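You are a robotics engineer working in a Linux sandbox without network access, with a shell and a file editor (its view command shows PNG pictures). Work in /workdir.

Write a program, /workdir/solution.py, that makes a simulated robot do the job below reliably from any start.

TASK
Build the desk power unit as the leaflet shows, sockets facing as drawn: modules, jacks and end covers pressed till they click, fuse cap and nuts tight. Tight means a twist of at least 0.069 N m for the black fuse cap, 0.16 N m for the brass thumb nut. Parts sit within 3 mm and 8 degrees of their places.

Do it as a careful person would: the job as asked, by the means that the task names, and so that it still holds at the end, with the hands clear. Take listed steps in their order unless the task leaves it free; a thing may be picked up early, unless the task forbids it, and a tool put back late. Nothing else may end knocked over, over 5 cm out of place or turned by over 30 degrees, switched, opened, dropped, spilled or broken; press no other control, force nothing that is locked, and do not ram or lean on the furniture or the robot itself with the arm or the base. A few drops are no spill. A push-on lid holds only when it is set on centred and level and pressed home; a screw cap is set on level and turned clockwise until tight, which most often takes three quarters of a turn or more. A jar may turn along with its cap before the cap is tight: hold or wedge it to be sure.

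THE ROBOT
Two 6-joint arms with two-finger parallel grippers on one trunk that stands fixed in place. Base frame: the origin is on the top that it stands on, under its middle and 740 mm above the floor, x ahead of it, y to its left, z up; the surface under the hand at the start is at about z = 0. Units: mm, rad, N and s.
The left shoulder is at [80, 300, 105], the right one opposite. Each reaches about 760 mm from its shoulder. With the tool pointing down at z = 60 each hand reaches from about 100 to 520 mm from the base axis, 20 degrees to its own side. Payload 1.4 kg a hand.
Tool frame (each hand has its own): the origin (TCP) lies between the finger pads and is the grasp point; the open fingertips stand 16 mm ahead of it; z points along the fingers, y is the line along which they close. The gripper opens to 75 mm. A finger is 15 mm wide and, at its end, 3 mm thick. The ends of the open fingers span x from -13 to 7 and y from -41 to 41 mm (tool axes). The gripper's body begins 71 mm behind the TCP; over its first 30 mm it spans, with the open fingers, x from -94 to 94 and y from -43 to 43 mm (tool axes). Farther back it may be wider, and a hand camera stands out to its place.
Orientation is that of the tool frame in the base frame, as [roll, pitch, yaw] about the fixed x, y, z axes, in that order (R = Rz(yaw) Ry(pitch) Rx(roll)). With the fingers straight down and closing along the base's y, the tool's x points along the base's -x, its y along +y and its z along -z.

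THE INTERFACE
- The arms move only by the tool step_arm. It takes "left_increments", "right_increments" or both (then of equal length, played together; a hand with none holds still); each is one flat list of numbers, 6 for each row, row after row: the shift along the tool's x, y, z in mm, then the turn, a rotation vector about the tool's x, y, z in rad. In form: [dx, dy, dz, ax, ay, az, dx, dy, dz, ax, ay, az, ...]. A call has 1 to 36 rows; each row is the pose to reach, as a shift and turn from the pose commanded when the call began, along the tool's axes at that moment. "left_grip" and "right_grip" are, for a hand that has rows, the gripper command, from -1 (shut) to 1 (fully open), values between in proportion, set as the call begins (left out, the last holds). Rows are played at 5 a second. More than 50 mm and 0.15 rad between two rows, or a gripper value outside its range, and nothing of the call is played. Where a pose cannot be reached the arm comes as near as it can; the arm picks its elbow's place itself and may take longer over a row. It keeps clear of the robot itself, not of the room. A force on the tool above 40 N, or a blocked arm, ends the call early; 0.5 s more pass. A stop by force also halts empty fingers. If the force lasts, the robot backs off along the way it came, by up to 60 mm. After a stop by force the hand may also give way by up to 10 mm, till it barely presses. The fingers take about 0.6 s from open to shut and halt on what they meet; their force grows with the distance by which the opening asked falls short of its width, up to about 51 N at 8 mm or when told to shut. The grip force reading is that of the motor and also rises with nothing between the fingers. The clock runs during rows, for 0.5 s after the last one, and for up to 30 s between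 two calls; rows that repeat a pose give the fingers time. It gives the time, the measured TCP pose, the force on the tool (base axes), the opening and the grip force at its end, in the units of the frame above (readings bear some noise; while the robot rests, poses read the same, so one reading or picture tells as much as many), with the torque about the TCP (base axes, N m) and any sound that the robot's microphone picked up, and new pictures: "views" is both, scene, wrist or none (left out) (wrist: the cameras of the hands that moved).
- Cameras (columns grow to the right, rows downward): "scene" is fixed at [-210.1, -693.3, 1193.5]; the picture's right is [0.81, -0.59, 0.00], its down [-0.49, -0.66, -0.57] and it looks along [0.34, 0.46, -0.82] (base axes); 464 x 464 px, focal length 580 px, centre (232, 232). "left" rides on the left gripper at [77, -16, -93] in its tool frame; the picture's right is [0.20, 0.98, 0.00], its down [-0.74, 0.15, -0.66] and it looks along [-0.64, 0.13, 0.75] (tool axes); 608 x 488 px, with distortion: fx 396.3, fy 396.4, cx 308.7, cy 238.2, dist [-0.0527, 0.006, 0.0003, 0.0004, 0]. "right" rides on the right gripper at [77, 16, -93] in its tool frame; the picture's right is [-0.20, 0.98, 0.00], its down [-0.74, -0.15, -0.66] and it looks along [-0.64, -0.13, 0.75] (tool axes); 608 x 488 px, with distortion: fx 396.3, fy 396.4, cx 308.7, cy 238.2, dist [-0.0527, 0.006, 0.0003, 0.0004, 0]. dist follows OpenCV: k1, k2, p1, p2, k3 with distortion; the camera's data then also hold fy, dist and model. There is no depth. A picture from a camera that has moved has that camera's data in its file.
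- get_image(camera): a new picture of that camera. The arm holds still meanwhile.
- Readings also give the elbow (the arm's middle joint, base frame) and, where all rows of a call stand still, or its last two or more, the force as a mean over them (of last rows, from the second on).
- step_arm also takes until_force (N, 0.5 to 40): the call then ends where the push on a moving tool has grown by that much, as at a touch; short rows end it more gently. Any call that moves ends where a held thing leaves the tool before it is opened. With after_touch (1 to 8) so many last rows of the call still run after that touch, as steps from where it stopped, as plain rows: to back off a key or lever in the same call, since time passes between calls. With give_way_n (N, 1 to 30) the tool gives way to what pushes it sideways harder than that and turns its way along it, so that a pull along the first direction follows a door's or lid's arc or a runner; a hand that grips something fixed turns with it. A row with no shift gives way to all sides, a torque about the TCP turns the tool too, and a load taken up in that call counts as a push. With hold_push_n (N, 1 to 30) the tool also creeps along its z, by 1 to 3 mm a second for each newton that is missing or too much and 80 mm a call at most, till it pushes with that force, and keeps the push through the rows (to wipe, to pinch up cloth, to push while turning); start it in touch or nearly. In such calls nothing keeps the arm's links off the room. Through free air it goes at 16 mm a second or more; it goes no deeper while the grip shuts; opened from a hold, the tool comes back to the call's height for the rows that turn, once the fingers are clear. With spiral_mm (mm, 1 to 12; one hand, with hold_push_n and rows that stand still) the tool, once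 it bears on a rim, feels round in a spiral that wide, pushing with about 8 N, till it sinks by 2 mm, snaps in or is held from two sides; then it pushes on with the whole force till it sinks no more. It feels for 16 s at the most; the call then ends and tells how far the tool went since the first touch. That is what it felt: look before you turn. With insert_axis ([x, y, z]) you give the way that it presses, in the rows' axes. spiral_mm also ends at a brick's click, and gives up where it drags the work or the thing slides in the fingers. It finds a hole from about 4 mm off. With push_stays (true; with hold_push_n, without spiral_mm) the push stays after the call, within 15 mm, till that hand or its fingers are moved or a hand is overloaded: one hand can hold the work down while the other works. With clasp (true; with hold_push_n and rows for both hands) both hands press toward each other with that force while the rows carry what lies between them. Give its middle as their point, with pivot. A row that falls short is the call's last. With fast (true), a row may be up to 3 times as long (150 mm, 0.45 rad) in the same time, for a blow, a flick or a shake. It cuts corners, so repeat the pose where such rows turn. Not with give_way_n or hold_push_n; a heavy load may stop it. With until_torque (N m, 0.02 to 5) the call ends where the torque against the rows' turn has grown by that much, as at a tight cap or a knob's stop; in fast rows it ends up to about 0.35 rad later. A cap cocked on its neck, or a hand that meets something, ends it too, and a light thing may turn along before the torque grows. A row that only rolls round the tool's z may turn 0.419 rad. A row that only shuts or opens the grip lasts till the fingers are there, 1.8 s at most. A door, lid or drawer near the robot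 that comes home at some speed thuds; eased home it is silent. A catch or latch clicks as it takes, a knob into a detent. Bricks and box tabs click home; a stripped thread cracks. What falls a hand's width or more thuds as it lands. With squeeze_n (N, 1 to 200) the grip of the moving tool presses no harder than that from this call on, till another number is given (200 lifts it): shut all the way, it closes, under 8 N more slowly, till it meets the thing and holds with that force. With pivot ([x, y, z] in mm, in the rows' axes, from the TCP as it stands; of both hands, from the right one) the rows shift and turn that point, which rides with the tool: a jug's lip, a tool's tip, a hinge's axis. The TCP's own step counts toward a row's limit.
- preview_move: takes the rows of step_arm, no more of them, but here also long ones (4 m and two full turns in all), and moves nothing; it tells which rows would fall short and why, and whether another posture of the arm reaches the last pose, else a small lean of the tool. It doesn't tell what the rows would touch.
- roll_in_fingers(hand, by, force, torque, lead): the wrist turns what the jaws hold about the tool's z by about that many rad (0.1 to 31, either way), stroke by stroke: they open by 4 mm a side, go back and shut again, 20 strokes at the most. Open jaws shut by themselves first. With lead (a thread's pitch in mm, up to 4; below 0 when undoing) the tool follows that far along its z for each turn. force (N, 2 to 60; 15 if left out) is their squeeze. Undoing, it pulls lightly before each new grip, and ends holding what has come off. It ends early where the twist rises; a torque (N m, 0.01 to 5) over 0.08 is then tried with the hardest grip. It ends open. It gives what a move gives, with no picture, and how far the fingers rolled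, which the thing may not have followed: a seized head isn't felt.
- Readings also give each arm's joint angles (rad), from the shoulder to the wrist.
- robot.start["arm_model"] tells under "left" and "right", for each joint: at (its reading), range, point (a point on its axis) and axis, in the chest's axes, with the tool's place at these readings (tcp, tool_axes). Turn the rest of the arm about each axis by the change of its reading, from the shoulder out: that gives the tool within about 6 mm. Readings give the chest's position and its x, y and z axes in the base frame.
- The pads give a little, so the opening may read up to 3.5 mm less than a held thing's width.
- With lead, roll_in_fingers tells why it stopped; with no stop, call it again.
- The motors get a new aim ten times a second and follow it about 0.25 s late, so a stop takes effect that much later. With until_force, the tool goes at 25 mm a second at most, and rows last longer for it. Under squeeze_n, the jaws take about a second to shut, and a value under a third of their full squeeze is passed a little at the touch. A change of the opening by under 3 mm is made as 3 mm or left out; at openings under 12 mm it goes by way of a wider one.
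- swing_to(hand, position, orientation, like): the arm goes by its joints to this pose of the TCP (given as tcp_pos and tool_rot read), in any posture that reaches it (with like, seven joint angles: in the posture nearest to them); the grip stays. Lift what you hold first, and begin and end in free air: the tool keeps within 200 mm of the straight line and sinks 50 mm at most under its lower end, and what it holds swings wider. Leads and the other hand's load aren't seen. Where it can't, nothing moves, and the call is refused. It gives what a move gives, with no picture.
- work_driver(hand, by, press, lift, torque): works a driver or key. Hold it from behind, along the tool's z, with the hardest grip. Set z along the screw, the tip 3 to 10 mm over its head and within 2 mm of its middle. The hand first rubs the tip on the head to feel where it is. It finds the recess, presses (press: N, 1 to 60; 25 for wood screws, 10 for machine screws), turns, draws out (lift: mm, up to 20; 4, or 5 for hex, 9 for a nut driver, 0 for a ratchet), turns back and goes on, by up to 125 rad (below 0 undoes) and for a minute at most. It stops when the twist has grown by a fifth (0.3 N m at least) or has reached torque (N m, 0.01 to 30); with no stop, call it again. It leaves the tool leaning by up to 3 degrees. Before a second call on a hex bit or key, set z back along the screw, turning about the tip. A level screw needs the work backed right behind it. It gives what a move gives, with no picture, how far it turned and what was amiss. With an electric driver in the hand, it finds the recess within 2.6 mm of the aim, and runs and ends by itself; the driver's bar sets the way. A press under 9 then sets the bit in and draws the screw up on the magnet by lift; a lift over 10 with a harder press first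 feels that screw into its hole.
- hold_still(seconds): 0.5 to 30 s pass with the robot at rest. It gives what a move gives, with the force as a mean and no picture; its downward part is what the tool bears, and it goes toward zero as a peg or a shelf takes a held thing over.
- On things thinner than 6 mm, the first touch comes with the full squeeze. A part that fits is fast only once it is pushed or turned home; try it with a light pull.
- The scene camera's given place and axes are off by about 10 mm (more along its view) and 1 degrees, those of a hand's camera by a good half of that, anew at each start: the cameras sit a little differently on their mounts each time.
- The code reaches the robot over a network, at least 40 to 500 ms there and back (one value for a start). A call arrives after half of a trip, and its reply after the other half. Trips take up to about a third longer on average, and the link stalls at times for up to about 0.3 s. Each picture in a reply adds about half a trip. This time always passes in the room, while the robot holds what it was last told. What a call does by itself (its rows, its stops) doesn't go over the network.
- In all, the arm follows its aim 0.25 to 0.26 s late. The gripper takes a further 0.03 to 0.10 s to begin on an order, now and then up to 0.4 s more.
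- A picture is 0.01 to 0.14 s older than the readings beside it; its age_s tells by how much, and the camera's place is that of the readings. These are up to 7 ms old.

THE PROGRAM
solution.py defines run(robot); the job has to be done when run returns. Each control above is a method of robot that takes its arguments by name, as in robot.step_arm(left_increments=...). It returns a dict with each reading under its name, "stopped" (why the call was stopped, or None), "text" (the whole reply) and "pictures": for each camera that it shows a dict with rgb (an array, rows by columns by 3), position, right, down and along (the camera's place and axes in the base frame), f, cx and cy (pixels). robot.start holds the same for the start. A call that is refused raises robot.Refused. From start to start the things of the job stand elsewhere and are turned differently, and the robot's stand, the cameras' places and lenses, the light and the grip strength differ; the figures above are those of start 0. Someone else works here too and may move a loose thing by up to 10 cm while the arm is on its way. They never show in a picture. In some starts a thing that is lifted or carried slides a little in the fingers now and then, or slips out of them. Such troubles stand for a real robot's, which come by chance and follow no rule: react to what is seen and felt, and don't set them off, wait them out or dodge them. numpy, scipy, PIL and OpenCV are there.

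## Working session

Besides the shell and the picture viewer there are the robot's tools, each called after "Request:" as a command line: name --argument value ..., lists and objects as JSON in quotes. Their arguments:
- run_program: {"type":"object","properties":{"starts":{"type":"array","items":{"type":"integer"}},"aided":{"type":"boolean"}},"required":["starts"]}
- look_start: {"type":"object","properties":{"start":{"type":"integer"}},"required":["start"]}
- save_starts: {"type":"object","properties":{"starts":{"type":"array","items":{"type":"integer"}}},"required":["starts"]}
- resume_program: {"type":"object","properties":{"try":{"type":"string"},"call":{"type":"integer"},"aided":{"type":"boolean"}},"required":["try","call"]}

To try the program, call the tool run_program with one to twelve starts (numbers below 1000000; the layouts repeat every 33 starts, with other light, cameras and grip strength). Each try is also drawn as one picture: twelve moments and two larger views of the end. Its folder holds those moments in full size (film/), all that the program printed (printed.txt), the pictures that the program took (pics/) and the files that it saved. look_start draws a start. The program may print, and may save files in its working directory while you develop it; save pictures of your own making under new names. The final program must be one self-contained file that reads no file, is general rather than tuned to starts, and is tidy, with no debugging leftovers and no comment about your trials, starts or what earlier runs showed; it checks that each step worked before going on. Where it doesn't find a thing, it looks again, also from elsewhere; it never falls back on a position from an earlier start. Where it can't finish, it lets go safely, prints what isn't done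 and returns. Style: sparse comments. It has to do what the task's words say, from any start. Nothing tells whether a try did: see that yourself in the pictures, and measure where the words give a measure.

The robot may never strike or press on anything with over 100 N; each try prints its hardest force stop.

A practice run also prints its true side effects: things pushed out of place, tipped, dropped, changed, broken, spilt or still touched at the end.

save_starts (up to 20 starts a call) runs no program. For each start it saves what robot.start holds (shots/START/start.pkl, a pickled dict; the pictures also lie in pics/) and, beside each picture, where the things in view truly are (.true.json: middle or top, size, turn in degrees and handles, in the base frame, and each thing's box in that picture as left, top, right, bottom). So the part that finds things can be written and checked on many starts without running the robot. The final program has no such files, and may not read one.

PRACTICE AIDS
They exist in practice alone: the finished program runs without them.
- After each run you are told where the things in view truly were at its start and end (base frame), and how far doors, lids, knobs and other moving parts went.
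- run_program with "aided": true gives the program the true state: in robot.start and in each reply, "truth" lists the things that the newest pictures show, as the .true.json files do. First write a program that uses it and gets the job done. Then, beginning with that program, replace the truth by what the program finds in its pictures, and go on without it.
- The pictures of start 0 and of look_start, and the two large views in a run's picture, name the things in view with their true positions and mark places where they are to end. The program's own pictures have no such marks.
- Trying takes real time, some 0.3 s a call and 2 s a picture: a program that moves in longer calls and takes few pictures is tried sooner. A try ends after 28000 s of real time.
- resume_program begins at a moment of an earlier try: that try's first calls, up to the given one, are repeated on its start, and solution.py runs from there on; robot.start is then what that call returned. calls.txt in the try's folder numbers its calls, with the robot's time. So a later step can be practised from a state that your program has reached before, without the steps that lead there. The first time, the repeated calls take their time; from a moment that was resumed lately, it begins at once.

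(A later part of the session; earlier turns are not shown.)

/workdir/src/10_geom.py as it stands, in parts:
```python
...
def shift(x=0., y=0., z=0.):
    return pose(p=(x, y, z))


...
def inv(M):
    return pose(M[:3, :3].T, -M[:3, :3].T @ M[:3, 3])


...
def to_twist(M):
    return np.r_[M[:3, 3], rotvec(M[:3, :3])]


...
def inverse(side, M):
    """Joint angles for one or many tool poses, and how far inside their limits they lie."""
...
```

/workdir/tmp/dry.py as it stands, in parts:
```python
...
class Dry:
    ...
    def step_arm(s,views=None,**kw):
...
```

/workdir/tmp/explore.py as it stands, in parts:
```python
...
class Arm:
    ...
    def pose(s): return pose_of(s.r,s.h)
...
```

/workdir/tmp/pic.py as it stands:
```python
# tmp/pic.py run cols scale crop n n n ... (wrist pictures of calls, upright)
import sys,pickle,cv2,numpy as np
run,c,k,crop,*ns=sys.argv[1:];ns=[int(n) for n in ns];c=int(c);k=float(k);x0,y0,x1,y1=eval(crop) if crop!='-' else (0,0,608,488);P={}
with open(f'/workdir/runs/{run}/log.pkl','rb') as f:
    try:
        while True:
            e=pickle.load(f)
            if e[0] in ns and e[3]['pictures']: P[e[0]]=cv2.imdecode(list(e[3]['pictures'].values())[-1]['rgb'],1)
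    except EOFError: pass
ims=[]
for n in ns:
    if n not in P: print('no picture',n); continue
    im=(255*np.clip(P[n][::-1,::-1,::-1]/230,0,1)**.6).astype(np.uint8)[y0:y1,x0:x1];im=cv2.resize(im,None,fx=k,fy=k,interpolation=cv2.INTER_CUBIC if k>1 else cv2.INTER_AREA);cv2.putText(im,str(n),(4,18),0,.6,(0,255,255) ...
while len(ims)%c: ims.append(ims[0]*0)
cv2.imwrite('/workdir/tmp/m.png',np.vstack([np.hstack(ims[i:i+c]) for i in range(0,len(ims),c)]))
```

```bash
cd /workdir && ls runs/054_start567 | head -20 && sed -n 470,506p runs/054_start567/calls.txt | cut -c1-200 && ls runs/054_start567/pics | tail -8 && cat src/65_moves.py
```

```text
calls.txt
film
film.png
pics
printed.txt
solution.py
470 1391.5 s step_arm
471 1393.0 s step_arm
472 1394.5 s step_arm
473 1396.6 s step_arm
474 1398.3 s step_arm
475 1400.6 s step_arm
476 1402.6 s step_arm
477 1404.6 s step_arm
478 1406.7 s step_arm
479 1408.7 s step_arm
480 1409.8 s step_arm
481 1413.6 s step_arm
482 1415.0 s step_arm
483 1416.9 s step_arm
484 1426.4 s step_arm
485 1428.0 s step_arm
486 1429.3 s step_arm
487 1430.7 s step_arm
488 1432.6 s step_arm
489 1437.6 s step_arm
490 1444.0 s step_arm
491 1454.4 s step_arm
492 1462.0 s step_arm
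493 1463.8 s step_arm
494 1464.9 s step_arm
495 1466.0 s step_arm
496 1467.2 s step_arm
497 1468.3 s step_arm
498 1469.4 s step_arm
499 1470.5 s step_arm
500 1471.6 s step_arm
501 1472.7 s step_arm
502 1473.8 s step_arm
503 1474.9 s step_arm
504 1476.0 s step_arm
505 1477.1 s step_arm
506 1482.0 s step_arm
541_left.json
541_left.png
546_left.json
546_left.png
547_right.json
547_right.png
549_left.json
549_left.png
# ---------------------------------------------------------------- moving and looking

CRUISE = 85.


class Mover:
    """Takes the hands about without touching anything, and keeps the world up to date from their pictures."""

    def __init__(self, robot):
        self.rig, self.world, self.dice = Rig(robot), World(), np.random.default_rng(0)

    def play(self, arm, rows, gap=None, views=None, **options):
        for first in range(0, len(rows), 36):
            if views and first + 36 >= len(rows):
                options['views'] = views
            stopped = self.rig.step({arm: rows[first:first + 36]}, gap, **options)
            if stopped:
                raise Failed(stopped)

    def wait(self, arm, rows=1, gap=None, **options):
        self.play(arm, [arm.command] * rows, gap, **options)

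    def lowest(self, arm, q):
        points, radii = arm.spheres(q, arm.gap)
        low = (points[..., 2] - radii).min(1)
        if arm.held:
            loads = arm.tools(q) @ arm.hold
            low = np.minimum(low, (loads[:, 2, :3] @ arm.held.shape.points.T).min(1) + loads[:, 2, 3])
        return low

    def way(self, arm, goal):
        """Joint readings from here to the goal: up, across and down."""
        ends = np.array([arm.joints, goal])
        up, down = (arm.solve(arm.raised(tool, CRUISE - low))[0] for tool, low in zip(arm.tools(ends), self.lowest(arm, ends)))
        need = min(self.world.room(arm, np.array([up, down]), arm.gap).min() - 0.5, ROOMY)
        ways, costs = [], []
        for spread in np.linspace(0, 1, 150):
            shares = np.sort(self.dice.uniform(-0.3, 1.3, (2, 6)).clip(0, 1), 0) if spread else np.c_[[1 / 3, 2 / 3]]
            vias = up + (down - up) * shares + spread * self.dice.normal((0, -0.2, 0, 0, 0, 0), 0.35)
            way = np.vstack([np.linspace(a, b, 10) for a, b in itertools.pairwise([up, *vias.clip(*LIMITS * 0.98), down])])
            room = min(self.world.room(arm, way, arm.gap).min(), self.lowest(arm, way).min() - 55)
            if room >= min(need, 2):
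                ways.append(way)
                costs.append(np.abs(np.diff(way, axis=0)).max(1).sum() + max(need - room, 0) / 2)
            if room >= need and (not spread or len(ways) > 5):
                break
        if not ways:
            raise Failed(f'the {arm.side} arm has no free way')
        return np.r_[np.linspace(ends[0], up, 4), ways[np.argmin(costs)], np.linspace(down, goal, 4)]

    def travel(self, arm, tool, gap=None, views=None):
        """Takes the hand to a pose. If it meets something, it backs off and keeps away from there in future."""
        arm.slack = np.zeros(6)
        way = self.way(arm, inverse(arm.side, arm.aim(tool))[0])
        rows = paced([arm.command, *forward(arm.side, way[1:])])
        try:
            self.play(arm, rows + rows[-1:], gap, views)
            if apart(arm.read, arm.command, 100) > 16:
                raise Failed(f'the {arm.side} hand fell short')
        except Failed as trouble:
            if 'held thing' not in str(trouble):
                arm.bumps.append(arm.joints)
                arm.missed.append(way[-1])
                back = way[np.argmin(norm(way - arm.joints))::-1][:5]
                self.rig.step({arm: paced([arm.command, *forward(arm.side, back)])})
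            raise
        finally:
            arm.trim(np.interp(apart(arm.read, arm.command, 100), (1, 4), (0.2, 1)))

    def park(self, arm):
        if not arm.parked:
            self.travel(arm, arm.rest)

    def picture(self, arm):
        if arm.side not in self.rig.reply['pictures']:
            self.wait(arm, views='wrist')
        view = arm.view()
        if arm.tone is not None:
            label(view, arm.tone)
        return view

    def outlooks(self, arm, spots, weights):
        """Free poses from which the hand sees these spots well, the best first, each after its worth."""
        q = self.dice.uniform((-1.6, -0.8, 0.9, 0.5, -1.1, -1.95), (1.6, 0.9, 2.4, 1.48, 1.1, 1.95), (5000, 6))
        eyes = arm.tools(q) @ arm.mount
        good = np.flatnonzero((eyes[:, 2, 2] < -0.72) & (np.abs(eyes[:, 2, 3] - 300) < 90))
        good = good[self.lowest(arm, q[good]) > CRUISE]
        good = good[self.world.room(arm, q[good], 0) > 10][:300]
        worth = []
        for eye in eyes[good]:
            arm.blind.place(eye)
            worth.append(weights @ (sharpness(spots - eye[:3, 3]) * arm.blind.label_at(arm.blind.project(spots))))
        worth = worth / (1 + 0.08 * np.abs(q[good] - arm.joints).max(1))
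        return [(worth[i], arm, arm.tools(q[good[i]])) for i in np.argsort(-worth)[:4]]

    def scout(self, weights, arms, least=0.):
        """Takes the picture that shows most of the weighted spots, if it is worth that much."""
        wanted = weights > 0.02 * weights.max()
        choices = [choice for arm in arms for choice in self.outlooks(arm, SPOTS[wanted], weights[wanted])]
        for worth, arm, tool in sorted(choices, key=lambda choice: -choice[0]):
            if worth < least:
                return None
            try:
                self.travel(arm, tool, 0, 'wrist')
                return self.picture(arm)
            except Failed as trouble:
                print('looking from elsewhere:', trouble)
        raise Failed('no place to look from')

    def get_bearings(self):
        """Looks round from above the near part of the top, and learns the cameras' seats and the arms' errors."""
        rig, world, views = self.rig, self.world, []
        shots = {arm: [(rig.reply['pictures'][arm.side], arm.gap)] for arm in rig.arms}
        for gap in OPEN / 2, 0:
            rig.step({arm: [arm.read] * 4 for arm in rig.arms}, gap, views='wrist')
            for arm in rig.arms:
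                shots[arm].append((rig.reply['pictures'][arm.side], arm.gap))
        for arm in rig.arms:
            arm.blind = View(shots[arm][0][0], arm.mount)
            fingers = [(shape, np.eye(4)) for shape in (FINGERS[-1].shape, FINGERS[1].shape, PALM)]
            arm.blind.labels = np.pad(~arm.blind.cover(fingers, 14)[14:-14, 14:-14], 14)
            self.park(arm)
        for arm in rig.arms:
            own, before = [], world.seen.copy()
            for _ in range(6):
                weights = 0.35 ** (world.seen - 0.7 * before) * np.interp(at_cells(world.inside, SPOTS), (-250, 0), (0.1, 1))
                own.append(self.scout(weights * (SPOTS[:, 0] > 60), [arm]))
                own[-1].labels = np.uint8(arm.blind.labels)
                world.note(own[-1])
                shots[arm] = (shots[arm] + [(rig.reply['pictures'][arm.side], arm.gap)])[:5]
            self.park(arm)
            seat_camera(arm, shots[arm], own)
            arm.tone = top_tone(own)
            for view in own:
                label(view, arm.tone)
                arm.anchor(view, SLACK, learn=True)
            views += own
        match_blobs(views)
        for view in views:
            view.place(view.pose)
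        world.built = [b for b in [find_long(HOUSING, views, [])] if b]
        frame = [b for b in [find_long(FRAME, views, world.built)] if b]
        for most, reaches in (1, (12, 6, 3)), (3, (6, 3)):
            world.chart(views)
            world.loose = frame + discover(views, views, world.built + frame, world.on_top, most)
            calibrate(views, world.bodies, reaches)
            world.votes[:] = 0
        world.chart(views)
        world.seen[:] = 0
        for view in views:
            world.note(view)
        return views

    def survey(self):
        world, views = self.world, self.get_bearings()
        for _ in range(16):
            view = self.scout(world.interest(), self.rig.arms, 0 if any(map(world.short_of, LOOSE)) else 25)
            if not view:
                break
            views.append(view)
            world.locate(views[-1])
            world.chart(views[-1:])
            world.revise(views)
            world.note(views[-1])
        calibrate(views, world.bodies, (6, 3))
        world.votes[:] = 0
        world.chart(views)
        for view, body in itertools.product(views, world.lying(COVER)):
            orient(view, body, world.bodies)
        return views
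```

```bash
cd /workdir && cat src/40_arm.py && cat src/dev.py src/x7.py src/x8.py
```

```text
# ---------------------------------------------------------------- arms

JOINT_AXES = (2, 1, 1, 1, 0, 2)
MASSES = ((1, (0, 0, 132), 1.2), (2, (0, 0, 126), 1.), (3, (0, 0, 0), .45), (4, (0, 0, 0), .45), (5, (0, 0, -76), .7))
OFFSET_SPREAD = np.array([0.6, 0.8, 0.8, 3, 2.5, 3.5]) * DEG
SAG_SPREAD = np.array([0.08, 0.15, 0.5, 0.8]) * DEG
SLACK = np.array([0.7, 0.7, 0.7, 0.004, 0.004, 0.004])
OPEN, TIP, SPARE, FOOT = 75., 15., 6., (40, 101, 53)


def hand_spheres():
    """Spheres that cover the right hand: centre, radius and the side to which they move as the fingers open."""
    rows = []
    for s, z in itertools.product(BOTH, (TIP, 10, 4, -4, -13, -24, -36, -49, -62)):
        back, thick = np.interp(z, (-49, TIP), (-94, -11)), np.interp(z, (-46, -13, 16), (21, 6.5, 3))
        rows += [(x, s * y, z, 0.03 * (TIP - z), s)
                 for x in np.linspace(back, 7, int((22 - back) / 11)) for y in (0, thick + SPARE)]
    rows += [(x, y, -84, 18, 0) for x in range(-80, 1, 20) for y in (-24, 0, 24)]
    rows += [(-88, y, -56, 8, 0) for y in range(-45, 46, 15)] + [(-44, 0, z, 43, 0) for z in (-125, -165)]
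    camera = [(25, 8, -115, 15), (55, 12, -115, 13), (73, 16, -107, 18), (89, 19, -113, 14), (88, 20, -81, 8), (71, 22, -61, 5)]
    return np.array(rows + [(*row, 0) for row in camera])


SPHERES = hand_spheres()


def joint_twists(frames):
    return np.array([adjoint(inv(frames[6]) @ F)[:, 3 + a] for F, a in zip(frames, JOINT_AXES)]).T


def camera_pose(picture):
    axes = np.array([picture['right'], picture['down'], picture['along']], float).T
    return pose(Rotation.from_matrix(axes).as_matrix(), picture['position'])


def paced(poses, stride=42.):
    """Rows along a closely sampled way, easing in and out."""
    poses = np.asarray(poses)
    turns = Rotation.from_matrix(poses[:, :3, :3])
    cost = np.maximum(norm(np.diff(poses[:, :3, 3], axis=0)) / stride, (turns[:-1].inv() * turns[1:]).magnitude() / 0.14)
    clock = np.r_[0, np.cumsum(cost + 1e-9)]
    n = int(clock[-1] + 2.3)
    speed = np.minimum(np.minimum(0.5 * np.arange(1, n + 1), 0.35 * np.arange(n, 0, -1)), 1)
    speed = np.r_[speed[:n // 2], [1] * int(speed.sum() < clock[-1]), speed[n // 2:]]
    where = np.interp(np.cumsum(speed) / speed.sum() * clock[-1], clock, np.arange(len(poses)))
    index = np.minimum(where.astype(int), len(poses) - 2)
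    return [between(poses[i], poses[i + 1], w - i) for i, w in zip(index, where)]


class Rig:
    """The robot's arms, its newest reply and the number of clicks that it has heard."""

    def __init__(self, robot):
        self.robot, self.reply, self.clicks = robot, robot.start, 0
        self.arms = [Arm(self, side) for side in BASES]

    def step(self, rows, gap=None, **options):
        """Plays each arm's rows, which are poses as the motors read them. Returns why it stopped early, if it did."""
        for arm, poses in rows.items():
            options[arm.side + '_increments'] = np.concatenate([to_twist(inv(arm.command) @ M) for M in poses]).tolist()
            if gap is not None:
                options[arm.side + '_grip'] = float(np.clip(2 * gap / OPEN - 1, -1, 1))
                arm.shut = gap == 0
        try:
            self.reply = self.robot.step_arm(**options)
        except self.robot.Refused as refusal:
            raise Failed(f'a move was refused: {refusal}') from None
        self.clicks += bool(re.search('heard:.*(snap|click)', self.reply['text']))
        for arm, poses in rows.items():
            arm.command = arm.read if re.search('commanded pose (is )?now|out of reach', self.reply['text']) else poses[-1]
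            if 'out of reach' in self.reply['text'] and apart(arm.read, poses[-1], 100) > 8:
                return f'the {arm.side} hand fell short'
        return self.reply['stopped']


class Arm:
    """One arm, and what is known of how its hand differs from the readings."""

    def __init__(self, rig, side):
        self.rig, self.side = rig, side
        self.command = self.read
        self.mount = inv(self.read) @ camera_pose(rig.reply['pictures'][side])
        self.errors, self.slack = Unknown(21), np.zeros(6)
        self.rest = pose(DOWN, BASES[side] + (200, 0, 15))
        self.held = self.hold = self.tone = self.blind = None
        self.bumps, self.missed, self.shut, mirror = [], [], False, -np.sign(BASES[side][1])
        self.hand = SPHERES * (1, mirror, 1, 1, mirror)
        ahead = links(side, inverse(side, pose(DOWN, BASES[side] + (340, 0, 25)))[0])
        self.base_play = np.c_[-DOWN @ joint_twists(ahead)[:3] * OFFSET_SPREAD, 2.5 * np.eye(3)]

    def reading(self, name):
        return np.array(self.rig.reply[f'{self.side}_{name}'], float)

    @property
    def read(self):
        return pose(Rotation.from_euler('xyz', self.reading('tool_rot')).as_matrix(), self.reading('tcp_pos'))

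    @property
    def joints(self):
        return inverse(self.side, self.read)[0]

    @property
    def gap(self):
        return float(self.reading('finger_gap'))

    @property
    def tool(self):
        return self.truly(self.read)

    @property
    def parked(self):
        return norm((self.tool - self.rest)[:3, 3]) < 30

    def trim(self, share=0.5):
        """Lets the next move make up for that share of the way by which the hand rests off its command."""
        self.command = between(self.command, self.read, share)

    def play(self, read):
        """How the hand moves with each error: joint offsets, the foot's shift and lean, sag, and the tool's seat."""
        frames = links(self.side, inverse(self.side, read)[0])
        J, foot = joint_twists(frames), adjoint(inv(read) @ shift(*BASES[self.side]))
        load = [sum(0.00981 * mass * np.cross(UP, apply(frames[k], at) - frames[j][:3, 3]) @ frames[j][:3, JOINT_AXES[j]]
                    for k, at, mass in MASSES if k >= j) for j in range(1, 5)]
        play = np.c_[J * OFFSET_SPREAD, np.zeros((6, 3)), foot[:, 3:5] * 0.4 * DEG, J[:, 1:5] * load * SAG_SPREAD,
                     np.diag([1.5, 1.5, 2, 0.009, 0.009, 0.009])]
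        play[:, :9] += foot[:, :3] @ self.base_play
        return play

    def tools(self, q):
        """Quickly, for many joint readings: about where the tool truly is."""
        true = forward(self.side, q + self.errors.value[:6] * OFFSET_SPREAD)
        return shift(*self.base_play @ self.errors.value[:9]) @ true

    def solve(self, tools):
        """Quickly, for many true poses: the joint readings and their room to the limits."""
        q, margin = inverse(self.side, shift(*-self.base_play @ self.errors.value[:9]) @ tools)
        q = q - self.errors.value[:6] * OFFSET_SPREAD
        return q, np.minimum(margin + 0.02, np.minimum(q - LIMITS[0], LIMITS[1] - q).min(-1))

    def truly(self, read):
        rest = self.play(read)[:, 9:] @ self.errors.value[9:] + self.slack
        return self.tools(inverse(self.side, read)[0]) @ from_twist(rest)

    def aim(self, tool):
        """The reading at which the tool truly has this pose."""
        read = forward(self.side, self.solve(tool)[0])
        for _ in range(2):
            read = read @ inv(self.truly(read)) @ tool
        return read

    def raised(self, tool, height):
        """The pose that much higher, away from the shoulder, and leaning outward as far as the arm's reach demands."""
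        out = (tool[:3, 3] - BASES[self.side]) * (1, 1, 0)
        spot = tool[:3, 3] + UP * max(height, 0) + unit(out) * max(min(height - 20, 170 - norm(out)), 0)
        leans = Rotation.from_rotvec(np.outer(np.arange(0, 50, 2) * DEG, np.cross(unit(out), UP))).as_matrix()
        tools = np.array([pose(lean @ tool[:3, :3], spot) for lean in leans])
        return tools[np.argmax(np.minimum(self.solve(tools)[1], 0.02))]

    def hand_at(self, tools, width):
        centres = self.hand[:, :3] @ tools[:, :3, :3].transpose(0, 2, 1) + tools[:, None, :3, 3]
        return centres + self.hand[:, 4:] * (tools[:, :3, 1] * np.reshape(width, (-1, 1)) / 2)[:, None]

    def bearings(self, q):
        """For many joint readings: the ways out from the foot, along upper arm, forearm and wrist, and to the hand's motor."""
        out = np.c_[np.cos(q[:, 0]), np.sin(q[:, 0]), np.zeros(len(q))][:, None]
        angles = np.cumsum([q[:, 1], q[:, 2] - BEND, q[:, 3] + BEND, 0 * q[:, 0] - np.pi / 2], 0)[..., None, None]
        return out, *(out * np.sin(angles) + UP * np.cos(angles))

    def leeway(self, q, width):
        """How much nearer to its own foot, shoulder and upper arm the robot would let the hand come."""
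        out, upper = self.bearings(q)[:2]
        points = self.hand_at(forward(self.side, q), width) - BASES[self.side]
        foot = outside(np.abs(points + BASES[self.side] * UP) - FOOT)
        points = points - SHOULDER * out
        beside = points - upper * (points * upper).sum(2, keepdims=True).clip(0, UPPER_ARM)
        return (np.min([foot, norm(points) - 48, norm(beside) - 37], 0) - self.hand[:, 3]).min(1)

    def spheres(self, q, width):
        """Centres and radii of spheres over the hand and the links, for many joint readings."""
        out, upper, fore, wrist, motor = self.bearings(q)
        arm = (BASES[self.side] + SHOULDER * out + UPPER_ARM * upper * np.c_[[0.5, 0.75, 1, 1, 1, 1, 1, 1]]
               + FOREARM * fore * np.c_[[0, 0, 0, 0.25, 0.5, 0.75, 1, 1]])
        arm[:, -1:] += WRIST * wrist + 67 * motor
        return np.concatenate([self.hand_at(self.tools(q), width), arm], 1), np.r_[SPHERES[:, 3], [48] * 7, 44]

    def anchor(self, view, slack, learn=False):
        """Sets a view where the readings say, free to give by `slack` and, to learn, with the arm's errors."""
        carry = adjoint(inv(self.mount))
        view.place(self.truly(view.read) @ self.mount)
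        if learn:
            play = carry @ self.play(view.read)
            view.place(view.pose @ inv(from_twist(play @ self.errors.value)))
            view.free(play, self.errors)
        view.free(carry * slack)

    def view(self):
        """The newest picture of this hand's camera."""
        tool = self.tool
        view = View(self.rig.reply['pictures'][self.side], tool @ self.mount)
        view.arm, view.read = self, self.read
        things = [(FINGERS[s].shape, tool @ shift(y=s * self.gap / 2)) for s in BOTH] + [(PALM, tool)]
        things += [pair for arm in self.rig.arms for pair in zip(LINKS, links(arm.side, arm.joints))]
        things += [(HAND, arm.read) for arm in self.rig.arms if arm is not self] + [(STAND.shape, np.eye(4))]
        view.hand = [(shape, inv(view.pose) @ at) for shape, at in things]
        return view




# ================= development harness
import pickle, time, os, sys, traceback, glob, resource
cv2.setNumThreads(1)
np.set_printoptions(precision=2, suppress=True, linewidth=200)
_G = globals()
def _named():
    d = {}
    for n, v in list(_G.items()):
        if isinstance(v, type) and v.__module__ == Kind.__module__: d['c' + n] = v
    ks = LOOSE + [HOUSING, FRAME, STAND, FUSE]
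    for k in ks: d['k' + k.name] = k; d['s' + k.name] = k.shape
    for s in BOTH: d[f'kf{s}'] = FINGERS[s]; d[f'sf{s}'] = FINGERS[s].shape
    for i, s in enumerate([PALM, HAND] + LINKS): d[f'sx{i}'] = s
    d["cc"] = Builder
    return d
def save_state(obj, path):
    ids = {id(v): n for n, v in _named().items()}
    class P(pickle.Pickler):
        def persistent_id(self, o): return 'robot' if isinstance(o, (Tap, Replay)) else ids.get(id(o))
    import gzip
    with gzip.open(path, 'wb', 1) as f: P(f).dump(obj)
def load_state(path, robot=None):
    d = _named(); d['robot'] = robot
    class U(pickle.Unpickler):
        def persistent_load(self, n): return d[n]
    import gzip
    b = U(gzip.open(path, 'rb')).load()
    b.__class__ = Builder
    for o, d in [(b, dict(origin=None, used=[], block_tries=3, width=0, adrift=False, needed_fit=.6, written_off=0)), (b.rig, dict(clicks=0)), (b.world, dict(unit_fit=1, lost={}))] + [(a, dict(bumps=[], missed=[], shut=True, command=a.read, hand=SPHERES * (1, -np.sign(BASES[a.side][1]), 1, 1, -np.sign(BASES[a.side][1])))) for a in b.rig.arms] + [(x, dict(certainty=0, score=0, propped=False)) for x in b.world.bodies]:
        for k, v in d.items(): o.__dict__.setdefault(k, v)
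    if not hasattr(b.world, 'far'): b.world.chart([])
    return b
def pack(r):
    r = dict(r); r['pictures'] = {k: dict(p, rgb=cv2.imencode('.png', np.uint8(p['rgb']))[1]) for k, p in r.get('pictures', {}).items()}
    return r
def unpack(r):
    r = dict(r); r['pictures'] = {k: dict(p, rgb=cv2.imdecode(p['rgb'], 1)) for k, p in r['pictures'].items()}
    return r
def read_log(folder):
    L = []
    with open(folder + '/log.pkl', 'rb') as f:
        try:
            while True: L.append(pickle.load(f))
        except EOFError: return L
USUAL = ('time_s', 'left_', 'right_', 'left joints', 'right joints', 'chest ', 'picture', 'stops so far', 'truth', 'hardest press')
class Tap:
    def __init__(s, robot, n=0):
        s.robot, s.start, s.n, s.Refused = robot, robot.start, n, robot.Refused
        s.f = open('log.pkl', 'wb'); pickle.dump((n, 'start', {}, pack(s.start)), s.f)
    def __getattr__(s, name):
        def call(**kw):
            try: r = getattr(s.robot, name)(**kw)
            except s.Refused as e:
                print('REFUSED', name, e); raise
            s.n += 1; pickle.dump((s.n, name, kw, pack(r)), s.f); s.f.flush()
            odd = [l for l in r['text'].split('\n') if not l.startswith(USUAL) and l.strip()]
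            if odd: print(f'   [{s.n}]', ' | '.join(odd)[:400])
            return r
        return call
class Replay:
    class Refused(Exception): pass
    class End(BaseException): pass
    def __init__(s, folder, n=None, last=1e9):
        s.L = {e[0]: e for e in read_log(folder)}; s.n = min(s.L) if n is None else n; s.start = unpack(s.L[s.n][3]); s.last = last
    def __getattr__(s, name):
        def call(**kw):
            s.n += 1
            if s.n not in s.L or s.n > s.last: raise s.End()
            return unpack(s.L[s.n][3])
        return call
def draw(view, traces, k=1, text=''):
    im = (255 * np.clip(view.rgb[..., ::-1] / 230, 0, 1) ** .7).astype(np.uint8)
    im = cv2.resize(im, None, fx=k, fy=k, interpolation=cv2.INTER_CUBIC)
    for t in traces:
        px = view.project(apply(t.body.pose, t.points)); tr = t.match(.9)[1] if hasattr(t, 'found') else np.ones(len(px))
        for p, w in zip(px, tr): cv2.circle(im, tuple(int(v) for v in ((p + .5) * k - .5) * 16), 14, (0, 255, 0) if w > .5 else (0, 0, 255), -1, cv2.LINE_AA, 4)
    im = im[::-1, ::-1].copy(); cv2.putText(im, text, (4, 16), 0, .5, (0, 255, 255), 1)
    return im
def tw(M): return to_twist(M) * [1, 1, 1, 57.3, 57.3, 57.3]
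def checkpoint(b, tag=''):
    if isinstance(b.rig.robot, Tap):
        save_state(b, f'ck_{b.rig.robot.n}.pkl')
    print(f'== checkpoint {b.rig.robot.n} {tag} t={b.rig.reply["time_s"]} cpu={time.process_time():.0f} mem={resource.getrusage(0).ru_maxrss // 1024}')
def resume(robot):
    """the state saved at the moment that robot.start shows"""
    best = None
    for f in sorted(glob.glob(open('/workdir/tmp/resume.txt').read().strip())):
        b = load_state(f); r = b.rig.reply
        d = sum(np.abs(np.array(r[k]) - robot.start[k]).sum() for k in ('left_tcp_pos', 'right_tcp_pos', 'time_s'))
        if best is None or d < best[0]: best = d, f, b
    d, f, b = best
    print('resume', f, round(d, 1))
    b.rig.robot = Tap(robot, int(f.split('_')[-1][:-4])); b.rig.reply = robot.start
    for a in b.rig.arms:
        if not hasattr(a, 'command'): a.command = a.read
    return b
def _wrap(cls, name, after):
    f = getattr(cls, name)
    def g(self, *a, **k):
        pre = after(self, *a, **k); next(pre)
        r = f(self, *a, **k)
        try: pre.send(r)
        except StopIteration: pass
        return r
    setattr(cls, name, g)
def _n(arm): return arm.rig.robot.n
def snap(view, bodies, tag):
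    if not isinstance(view.arm.rig.robot, Tap) and not os.environ.get('SNAP'): return
    hand = view.hand; view.hand = [h for h in hand if not any(h[0] is b.shape for b in bodies)]
    T = [t for t in (Trace(view, b, bodies) for b in in_sight(view, bodies, 400)) if len(t.edge) > 3]
    for t in T: t.search(3)
    view.hand = hand
    cv2.imwrite(os.environ.get('SNAP', '') + f'v{_n(view.arm):03d}.jpg', draw(view, T, text=f'{_n(view.arm)} {tag}'), [1, 88])
def _look(self, arm):
    yield_ = yield
    print(f'  {_n(arm)} look {arm.side[0]} slack', (arm.slack * [1, 1, 1, 57, 57, 57]).round(1), f'unit {self.world.unit_fit:.2f}', tw(self.world.built[0].pose)[[0, 1, 5]].round(1))
    snap(yield_, self.world.bodies + [arm.held] * bool(arm.held), 'look')
def _load(self, arm, view):
    h = arm.hold; yield
    c = shift(*arm.held.shape.centre); d = tw(arm.hold @ inv(h)); d[:3] = (arm.hold @ c - h @ c)[:3, 3]
    print(f'  {_n(arm)} load gap {arm.gap - self.width:.1f} sup {arm.held.score:.2f} moved', d)
    if sys._getframe(2).f_code.co_name != 'look': snap(view, self.world.bodies + [arm.held], 'load')
def _glide(self, arm, *tools, **k):
    yield
    r = self.rig.reply
    print(f'  {_n(arm)} glide', arm.tool[:3, 3].round(1), 'miss', (arm.tool - tools[-1])[:3, 3].round(1), tw(arm.tool @ inv(tools[-1]))[3:].round(1), 'F', r[arm.side + '_wrist_force'])
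def _wait(self, arm, *a, **k):
    t = arm.tool; yield
    r = self.rig.reply
    print(f'  {_n(arm)} wait', a, k, 'moved', (arm.tool - t)[:3, 3].round(1), 'gap', arm.gap, r[arm.side + '_gripper_force'], 'F', r[arm.side + '_wrist_force'])
def _inspect(self, body, view):
    p = body.pose; r = yield
    print(f'  {_n(view.arm)} inspect {body.kind.name}', r, tw(inv(p) @ body.pose), self.world.loose[-1].kind.name, round(self.world.loose[-1].score, 2))
def _solve(self, choose):
    self.cost, _, self.chain = yield
def _probe(self, views):
    n, t = len(self.world.loose), time.time(); yield
    if time.time() - t > .2: print(f'  {_n(views[-1].arm)} PROBE {time.time() - t:.0f}s', *[f'FOUND {b.kind.name} {b.centre.round()} {b.pose[2, :3]} {b.score:.2f}' for b in self.world.loose[n:]])
def _drag(self, body):
    print(' DRAG', body.kind.name, body.centre.round()); yield
def _first(self, *a):
    r = yield; t = self.body.pose @ r[1]
    print(f' take {self.body.kind.name} at', self.body.centre.round(), f'up {self.body.pose[2, 2]:.1f} {r[0].side} tilt {np.arcsin(t[2, 0]) / DEG:.0f} w {r[2]:.0f} cost {self.cost:.1f} via', [self.places[p][:2, 3].round().tolist() for p in self.chain])
def _put(self, arm, tipped, place):
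    print(' put', place[:3, 3].round(), f'up {place[2, 2]:.1f} tipped {apart(tipped, place, 573) / 10:.0f} tilt {np.arcsin((tipped @ inv(arm.hold))[2, 0]) / DEG:.0f}'); yield
def _height(self, arm, step):
    body = self.world.built[-1]; r = yield
    print(f'  {_n(arm)} HEIGHT {body.kind.name}', np.round(r, 1), 'sup', round(body.score, 2), 'slack', (arm.slack * [1, 1, 1, 57, 57, 57]).round(1), f'unit {self.world.unit_fit:.2f}', tw(self.world.built[0].pose)[[0, 1, 5]].round(1))
    v = self.picture(arm); snap(v, self.world.bodies, 'height')
def _sight(self, arm, step):
    r = yield; d = inv(self.seat(step)) @ arm.tool @ arm.hold
    print(f'  {_n(arm)} sight', d[:3, 3].round(1), 'tilt', (d[:2, 2] / DEG).round(1))
def _twist(self, arm, tools, torque):
    q = arm.joints[5]; r = yield
    print(f'  {_n(arm)} twist arc {4 * len(tools)} tq {torque:.2f} turned {(arm.joints[5] - q) / DEG:.0f}', r, 'M', arm.reading('moment'), 'F', arm.reading('wrist_force'), 'lag', tw(inv(arm.command) @ arm.read).round(1))
def _revise(self, views):
    old = list(self.loose); yield
    ch = [f'{s}{b.kind.name}{b.centre.round()}' for s, A, B in (('-', old, self.loose), ('+', self.loose, old)) for b in A if b not in B]
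    if ch: print(f'  {_n(views[-1].arm)} REVISE', *ch)
def _travel(self, arm, tool, *a, **k):
    yield
    print(f'  {_n(arm)} travel {arm.side[0]}', arm.tool[:3, 3].round(), 'miss', (arm.tool - tool)[:3, 3].round(1))
def summary(b):
    w = b.world
    print('short', [(k.name, w.short_of(k)) for k in LOOSE + [FRAME, HOUSING] if w.short_of(k)])
def go(b, last=20):
    """the job from where the state stands"""
    try:
        for i in range(max(len(b.world.built) - 1, 0), last):
            print(f'#### STEP {i} {STEPS[i].kind.name}')
            b.install(STEPS[i]); checkpoint(b, f'step {i}')
            if os.path.exists('/workdir/tmp/stop'): break
    except Failed as e:
        print('GIVING UP', e)
    finally:
        b.withdraw()
        print('END built', len(b.world.built) - 1, f't={b.rig.reply["time_s"]}')
if not os.environ.get('QUIET'):
    for _c, _nn, _f in ((Handler, 'look', _look), (Handler, 'see_load', _load), (Handler, 'glide', _glide), (Mover, 'wait', _wait), (Handler, 'inspect', _inspect),
                    (Route, 'first_grasp', _first), (Route, 'solve', _solve), (Handler, 'drag', _drag), (Handler, 'probe', _probe), (Builder, 'sight', _sight), (Builder, 'twist', _twist), (World, 'revise', _revise), (Mover, 'travel', _travel), (Handler, 'put', _put), (Builder, 'height', _height)): _wrap(_c, _nn, _f)
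    del _c
class Log:
    def __enter__(s): s.out = sys.stdout; sys.stdout = open('trace.txt', 'w', buffering=1)
    def __exit__(s, *e):
        if e[0]: traceback.print_exc(file=sys.stdout); print(repr(e[1]), file=s.out)
        sys.stdout = s.out; return True


def run(robot):
    with Log():
        b = Builder(Tap(robot))
        print('views', len(b.survey())); summary(b); checkpoint(b, 'survey')
        go(b)


def run(robot):
    with Log():
        go(resume(robot), int(open('/workdir/tmp/last.txt').read()))
```

View /workdir/runs/054_start567/film.png

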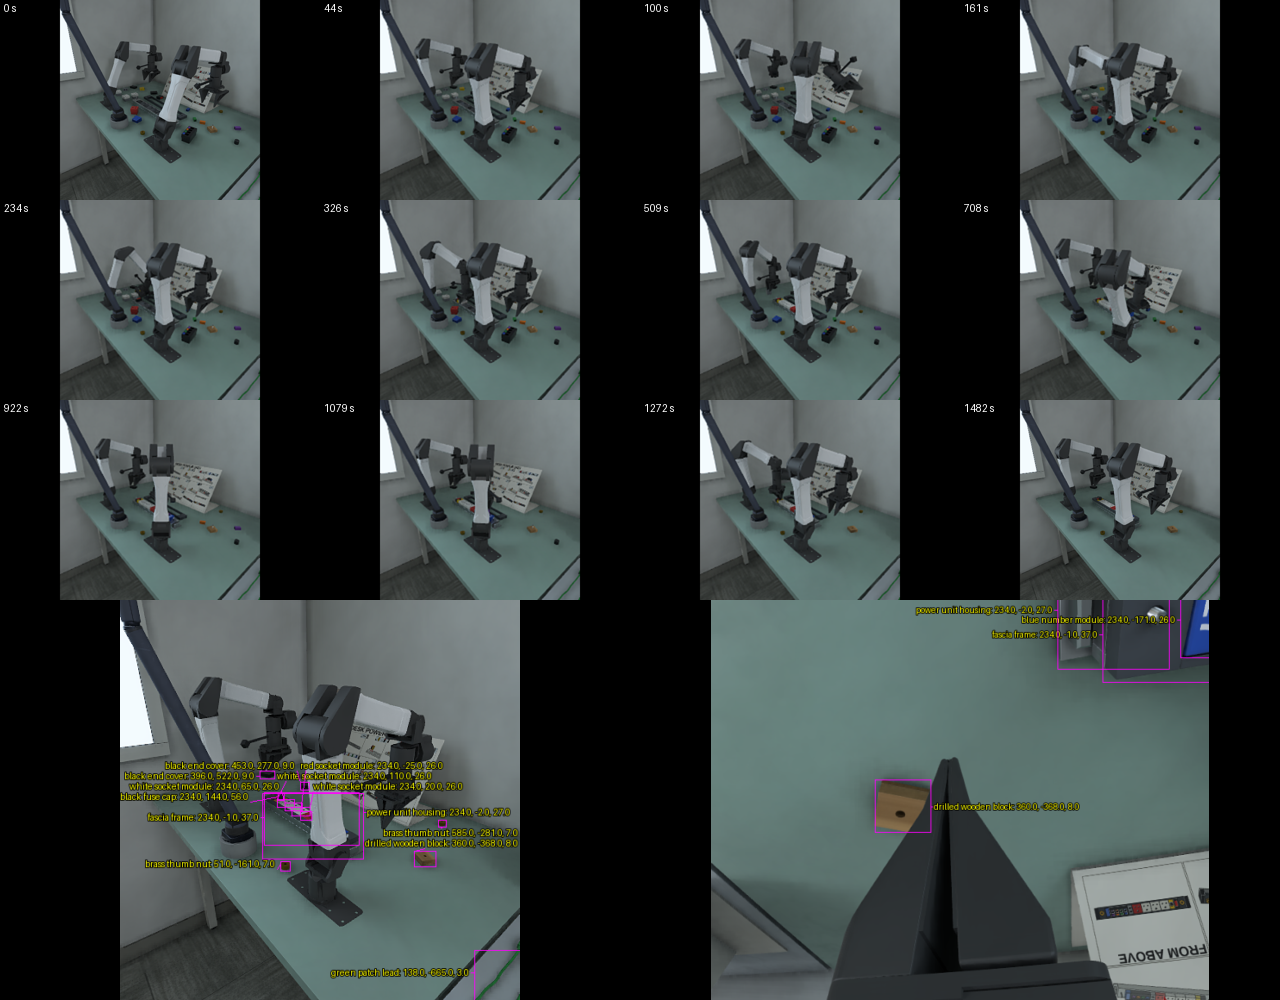

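```bash
cd /workdir && cat > src/x18.py <<'E'


def run(robot):
    print(robot.start['text'])
    r = robot.start
    read = pose(Rotation.from_euler('xyz', r['left_tool_rot']).as_matrix(), r['left_tcp_pos'])
    print('joints', inverse('left', read))
    for move in [(0, 0, 15), (0, 0, -15), (15, 0, 0), (-15, 0, 0), (0, 15, 0), (0, -15, 0)]:
        rows = to_twist(inv(read) @ shift(*move) @ read).tolist()
        try:
            print(move, robot.preview_move(left_increments=rows)['text'][:500])
        except Exception as e:
            print(move, 'ERR', e)
    print(robot.step_arm(left_increments=[0] * 12, views='both')['text'])
E
./mk x18; python3 tmp/pic.py 054_start567 2 1 - 541 546 549 2>&1 | tail -2; for n in 541 546 549; do cat runs/054_start567/pics/${n}_left.json | tr -d ' \n' | cut -c1-260; echo; done; ls runs/054_start567/pics | tail -16 | tr '\n' ' '
```

```text
         ~~~~^^^^^^^^^^^^^^^^^^^^^^^^^^^^^^^^^^^^^
FileNotFoundError: [Errno 2] No such file or directory: '/workdir/runs/054_start567/log.pkl'
{"position":[29.7,-191.0,193.2],"right":[-0.596,0.8006,0.0613],"down":[0.7791,0.5581,0.2858],"along":[0.1947,0.2181,-0.9563],"f":396.3,"cx":308.7,"cy":238.2,"fy":396.4,"dist":[-0.0527,0.006,0.0003,0.0004,0],"model":"radial","age_s":0.052}

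{"position":[337.1,339.1,272.8],"right":[-0.7701,-0.6375,-0.0244],"down":[-0.5553,0.651,0.5176],"along":[-0.3141,0.4121,-0.8553],"f":396.3,"cx":308.7,"cy":238.2,"fy":396.4,"dist":[-0.0527,0.006,0.0003,0.0004,0],"model":"radial","age_s":0.024}

{"position":[86.8,-46.0,81.0],"right":[0.9208,-0.354,-0.1635],"down":[0.1394,-0.0927,0.9859],"along":[-0.3642,-0.9306,-0.036],"f":396.3,"cx":308.7,"cy":238.2,"fy":396.4,"dist":[-0.0527,0.006,0.0003,0.0004,0],"model":"radial","age_s":0.053}

531_left.json 531_left.png 532_left.json 532_left.png 536_left.json 536_left.png 540_left.json 540_left.png 541_left.json 541_left.png 546_left.json 546_left.png 547_right.json 547_right.png 549_left.json 549_left.png 
```

Request:
resume_program --try "054_start567" --call 492

```text
start 567: the program ran to its end; ended at 1467 s after 7 calls; force stops 0; side effects: none; picture: runs/055_start567/film.png
truly, at the start (base frame, mm): cartridge fuse middle [359.0, -367.0, 21.0], turned -116.0 degrees; fascia frame middle [342.0, 26.0, 9.0], turned 87.0 degrees; black switch module middle [425.0, 160.0, 11.0], turned 95.0 degrees; yellow fuse module middle [431.0, 425.0, 11.0], turned 156.0 degrees; white socket module middle [199.0, 436.0, 20.0], turned -96.0 degrees; white socket module middle [197.0, 295.0, 20.0], turned -88.0 degrees; white socket module middle [272.0, 291.0, 20.0], turned -97.0 degrees; red socket module middle [140.0, 68.0, 20.0], turned 46.0 degrees; grey charger module middle [307.0, 511.0, 11.0], turned 60.0 degrees; black data module middle [213.0, -333.0, 20.0], turned 18.0 degrees; blue number module middle [97.0, -27.0, 11.0], turned -166.0 degrees; blue data jack middle [439.0, -126.0, 7.0], turned 12.0 degrees; green data jack middle [371.0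, -238.0, 7.0], turned 53.0 degrees; orange data jack middle [378.0, -290.0, 7.0], turned 121.0 degrees; purple data jack middle [477.0, -448.0, 7.0], turned -42.0 degrees; black fuse cap middle [355.0, -503.0, 10.0], turned -150.0 degrees
truly, at the end (base frame, mm): fascia frame middle [234.0, -1.0, 37.0], turned 90.0 degrees; white socket module middle [234.0, 20.0, 26.0], turned -90.0 degrees; red socket module middle [234.0, -25.0, 26.0], turned -90.0 degrees; blue number module middle [234.0, -171.0, 26.0], turned -89.0 degrees; brass thumb nut middle [51.0, -161.0, 7.0], turned -78.0 degrees; black end cover middle [453.0, 277.0, 9.0], turned 60.0 degrees; brass thumb nut middle [585.0, -281.0, 7.0], turned -92.0 degrees; black end cover middle [396.0, 522.0, 9.0], turned -161.0 degrees; drilled wooden block middle [360.0, -368.0, 8.0], turned -116.0 degrees; power unit housing middle [234.0, -2.0, 27.0], turned -90.0 degrees; green plug middle [260.0, -648.0, 6.0], turned -90.0 degrees; green plug middle [260.0, -682.0, 6.0], turned -90.0 degrees; green patch lead middle [138.0, -665.0, 3.0]; power unit leaflet middle [574.0, -9.0, 133.0], turned -88.0 degrees; red plug middle [260.0, -721.0, 6.0], turned -90.0 degrees
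time_s: 1462.0
left_tcp_pos: [42.5, -159.2, 74.5]
left_tool_rot: [-3.12, 0.831, 1.084]
left_wrist_force: [0.4, -1.4, 2.0]
left_moment: [0.04, 0.0, 0.07]
left_finger_gap: 37.0
left_gripper_force: 0.1
left_joint angles: [1.494, 0.278, 0.0, 1.876, 0.251, 1.147, -0.407]
left_elbow: [67.0, 208.0, 359.1]
right_tcp_pos: [261.5, -298.5, 119.5]
right_tool_rot: [3.122, -0.042, 3.138]
right_wrist_force: [-1.3, 0.7, 0.4]
right_moment: [-0.04, -0.02, 0.02]
right_finger_gap: 0.5
right_gripper_force: 0.1
right_joint angles: [-0.007, -0.063, 0.0, 1.916, 1.33, 1.553, -0.003]
right_elbow: [63.9, -300.0, 369.1]
left joints allow a turn about the tool's z of: [1.571, -2.443]
chest position: [0.1, 0.1, 105.1]
chest axes: [[1.0, 0.0, 0.0], [0.0, 1.0, 0.0], [0.0, 0.0, 1.0]]
joints (array([-1.49,  0.28,  1.88,  0.25, -0.43, -0.41]), np.float64(1.0863008115004549))
(0, 0, 15) every row is in reach
(0, 0, -15) every row is in reach
(15, 0, 0) every row is in reach
(-15, 0, 0) every row is in reach
(0, 15, 0) every row is in reach
(0, -15, 0) left hand would fall short: row 1 (row 1: the arm would meet the robot's body; short by 6.0 mm and 0.0 rad; no clear posture reaches the last pose from here; it does with the tool turned by [0.105, -0.192, 0.14] rad about the base axes)
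time_s: 1466.0
left_tcp_pos: [42.3, -159.1, 74.3]
left_tool_rot: [-3.121, 0.829, 1.084]
left_wrist_force: [-1.0, 0.0, 0.9]
left_mean force: [0.13, -0.03, 1.19]
left_moment: [0.05, 0.02, 0.01]
left_finger_gap: 37.0
left_gripper_force: 0.0
left_joint angles: [1.494, 0.278, 0.0, 1.876, 0.251, 1.147, -0.407]
left_elbow: [67.0, 208.0, 359.1]
right_tcp_pos: [261.5, -298.5, 119.6]
right_tool_rot: [3.122, -0.042, 3.138]
right_wrist_force: [-1.1, 1.1, -0.7]
right_mean force: [-0.8, 0.56, -0.49]
right_moment: [0.0, -0.01, 0.04]
right_finger_gap: 0.5
right_gripper_force: 0.1
right_joint angles: [-0.007, -0.063, 0.0, 1.916, 1.33, 1.553, -0.003]
right_elbow: [63.9, -300.0, 369.1]
left joints allow a turn about the tool's z of: [1.571, -2.443]
chest position: [0.1, 0.1, 105.1]
chest axes: [[1.0, 0.0, 0.0], [0.0, 1.0, 0.0], [0.0, 0.0, 1.0]]
```

```bash
cd /workdir && ./mk && sed -n 92,136p src/60_world.py && sed -n 1,60p src/70_route.py && grep -n "STAND\b\|^BASES\|^SHOULDER\|^LINKS\|^HAND\|^PALM" -A1 src/10_geom.py src/25_parts.py | head -40; grep -n "leeway" src/*.py
```

```text
        return (weights + 5 * doubts * 0.6 ** self.seen) * (self.distance(SPOTS, [self.stand], 25) >= 25)

    def distance(self, points, bodies, limit):
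        """How far each point is from the boxes round these bodies' solids."""
        distance = np.full(len(points), float(limit))
        for body in bodies:
            corners = apply(body.pose, body.shape.points)
            close = np.flatnonzero(np.abs(points[:, 1] - corners[:, 1].mean()) < body.shape.radius + limit)
            close = close[((points[close] > corners.min(0) - limit) & (points[close] < corners.max(0) + limit)).all(1)]
            local = apply(inv(body.pose), points[close])
            for solid in body.shape.solids if len(close) else ():
                beyond = np.maximum(solid.min(0) - local, local - solid.max(0))
                distance[close] = np.minimum(distance[close], outside(beyond))
        return distance

    def openness(self, spots, body):
        """How much room a part would have round it at each of these spots."""
        others = [b for b in self.bodies if b is not body] + [self.stand]
        return np.minimum(self.distance(spots + 3 * UP, others, 300), 0.6 * at_cells(self.inside, spots)) - body.shape.radius

    def room(self, arm, q, width, ignore=(), parked=False):
        """For many joint readings, the arm's distance from all else. Beside it, a window frame may jut from the wall."""
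        points, radii = arm.spheres(q, width)
        if arm.held and arm.held not in ignore:
            tools, shape = arm.tools(q) @ arm.hold, arm.held.shape
            load = grid(*[np.linspace(a, b, int((b - a) / 25) + 2) for a, b in zip(shape.low, shape.high)]).reshape(-1, 3)
            points = np.concatenate([points, load @ tools[:, :3, :3].transpose(0, 2, 1) + tools[:, None, :3, 3]], 1)
            radii = np.r_[radii, np.zeros(len(load))]
        x, y, z = np.moveaxis(points, -1, 0)
        behind = np.clip(np.min([self.far - WINDOW[0] - x + radii, np.abs(y) - 300, z + radii - WINDOW[1]], 0) / 25, 0, 1)
        inside = at_cells(self.inside, points - np.clip(z, 0, 260)[..., None] * (LEAFLET_SLANT, 0, 0)) - SILL * behind
        room = 0.35 * (np.min([inside, self.far - x, x + 55 + np.maximum(z - 220, 0) * 3], 0) - radii)
        for bodies, chosen in (([b for b in self.bodies if b not in ignore], z - radii < 70 + ROOMY),
                               ([self.stand], (x < 160) & (radii < 45))):
            distance = self.distance(points[chosen], bodies, 44 + ROOMY) - np.broadcast_to(radii, room.shape)[chosen]
            room[chosen] = np.minimum(room[chosen], distance)
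        other = next(a for a in arm.rig.arms if a is not arm)
        theirs, sizes = other.spheres((other.solve(other.rest)[0] if parked else other.joints)[None], other.gap)
        own, their = ((r > 12) | (np.arange(len(r)) % 9 == 0) for r in (radii, sizes))
        gaps = cdist(points[:, own].reshape(-1, 3), theirs[0, their]) - sizes[their]
        bumps = [0.5 + norm((q - bump) * (15, 15, 12, 8, 8, 4)) for bump in arm.bumps + arm.missed * parked]
        gaps = gaps.min(1).reshape(len(q), -1) - radii[own]
        return np.min([room.min(1), 0.3 * (gaps.min(1) - 40), (arm.leeway(q, width) + 6) / 4, *bumps], 0)

    def move_unit(self, at):
# ---------------------------------------------------------------- choosing grasps

NEVER, NOTCH, LEVEL = 99., 7.5 * DEG, 0.17
NUDGES = grid((0, -4, 4, -9, 9, -15, 15, -22, 22), (0, -NOTCH / 3, NOTCH / 3), (0, -0.17, 0.17)).reshape(-1, 3)
ROUND_NUDGES = grid((0, 1.3, 2.6, 4), (0, -NOTCH / 3, NOTCH / 3), [0], np.arange(24) * 15 * DEG).reshape(-1, 4)
FUSE_NUDGES = np.vstack([ROUND_NUDGES + (0, 0, skew, 0) for skew in (0, -0.55, 0.55)])
SOLE = SPHERES[np.unique(np.argmax(Rotation.random(600, 0).apply(UP) @ SPHERES[:, :3].T + SPHERES[:, 3], 1))]


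class Grasps:
    """All ways to hold a kind of part: tool poses in its frame with the fingertips just far enough over it."""

    def __init__(self, kind):
        shape, rows = kind.shape, []
        wide = shape.points[np.abs(shape.points[:, 1]) > shape.high[1] - 0.01, 2]
        low, high = np.r_[shape.low[:2], max(wide.min(), kind.grip)], np.r_[shape.high[:2], wide.max()]
        for axis, sign, angle in itertools.product(kind.axes, BOTH, np.arange(48) * NOTCH):
            y = sign * np.eye(3)[axis]
            z = rot(y * angle) @ (np.eye(3)[0] if axis == 2 else -UP)
            centre = np.where(y, shape.centre, (low + high) / 2)
            entry = np.min((high - low) / 2 / (np.abs(z) + 1e-6))
            bite = np.clip(0.75 * entry, min(8.5, entry + 2), 13)
            at = pose(np.c_[np.cross(y, z), y, z], centre + (bite - entry - TIP) * z)
            if kind is FUSE and abs(z[0]) > 0.7:
                beyond = apply(at, [(-11, 0, TIP), (7, 0, TIP)])[:, 0] * np.sign(z[0])
                at = shift((1.6 - beyond.max()) * np.sign(z[0])) @ at
            rows.append((at, (shape.high - shape.low)[axis], max(min(2 * entry - 1, 22) - bite, 0) * (not kind.round)))
        self.poses, self.widths, self.deeper = (np.array(column) for column in zip(*rows))
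        numbers = np.arange(len(rows)).reshape(-1, 48)
        self.akin = np.array([np.roll(numbers, notch, 1).ravel() for notch in (0, -1, 1)]).T


def headroom(tools, widths):
    """How far the hand is above the top."""
    heights = tools[:, 2, :3] @ SOLE[:, :3].T + np.outer(tools[:, 2, 1] * widths / 2, SOLE[:, 4]) - SOLE[:, 3]
    return heights.min(1) + tools[:, 2, 3]


def strain(arm, tools, widths, world=None, ignore=(), slant=LEVEL):
    """How unwelcome each tool pose is, counted in set-downs; without a world only reach and the top count."""
    costs, widths = np.full(len(tools), NEVER, np.float32), np.broadcast_to(widths, len(tools))
    q, margin = arm.solve(tools)
    good = np.flatnonzero((margin > 0.02) & (np.abs(tools[:, 2, 1]) < slant) & (tools[:, 2, 0] < 0.87))
    margin = np.minimum(margin[good], arm.solve(shift(z=12) @ tools[good])[1] + 0.02)
    above = headroom(tools[good], widths[good])
    costs[good] = np.where((margin > 0.02) & (above > 0.8), np.interp(margin, (0.02, 0.08, 0.2), (1.5, 0.25, 0))
                           + np.interp(above, (0.8, 2, 4), (1.5, 0.15, 0)) + 0.3 * (1 - tools[good, 2, 2] ** 2), NEVER)
    good = np.flatnonzero(costs < NEVER)
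    if world and len(good):
        room = world.room(arm, q[good], widths[good], ignore, parked=True)
        costs[good] += np.interp(room, (0, 0.5, 2.5, 5, ROOMY), (NEVER, 4, 0.6, 0.2, 0))
    return costs


class Route:
    """The cheapest chains of grasps and set-downs that bring a part to one of its goals."""

    def __init__(self, world, arms, body, goals, lean):
        self.world, self.arms, self.body, self.goals, self.lean = world, arms, body, goals, lean
        kind = body.kind
src/10_geom.py:114:BASES = {'left': np.array([60., 300, 105]), 'right': np.array([60., -300, 105])}
src/10_geom.py:115:SHOULDER, UPPER_ARM, FOREARM, WRIST, BEND = 20., 264., 252.24, 74., 0.2402
src/10_geom.py-116-WRIST_TO_TCP = np.array([44., 0, 166.3])
--
src/25_parts.py:86:PALM = Shape([box('finger', 52, 70, -100, -60, x=-42)])
src/25_parts.py:87:HAND = Shape([box('finger', 100, 62, -200, 16)])
src/25_parts.py:88:LINKS = [Shape([turned('finger', [(38, -105), (44, 45)])]), Shape([box('finger', 37, 48, -36, UPPER_ARM + 40)]),
src/25_parts.py-89-         Shape([box('finger', 60, 45, -40, FOREARM + 35, x=-20)]), Shape([box('finger', 70, 45, -WRIST - 35, 35)])]
src/25_parts.py:90:STAND = Kind('stand', [turned('finger', [(47, 0), (47, 90)]), box('finger', 30, 30, 90, 200),
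src/25_parts.py-91-                       box('finger', 120, 55, 150, 700, x=-120)]
src/40_arm.py:169:    def leeway(self, q, width):
src/60_world.py:134:        return np.min([room.min(1), 0.3 * (gaps.min(1) - 40), (arm.leeway(q, width) + 6) / 4, *bumps], 0)
src/75_hands.py:298:        self.play(arm, [reads[np.argmax(arm.leeway(inverse(arm.side, reads)[0], arm.gap))]] * 2)
```

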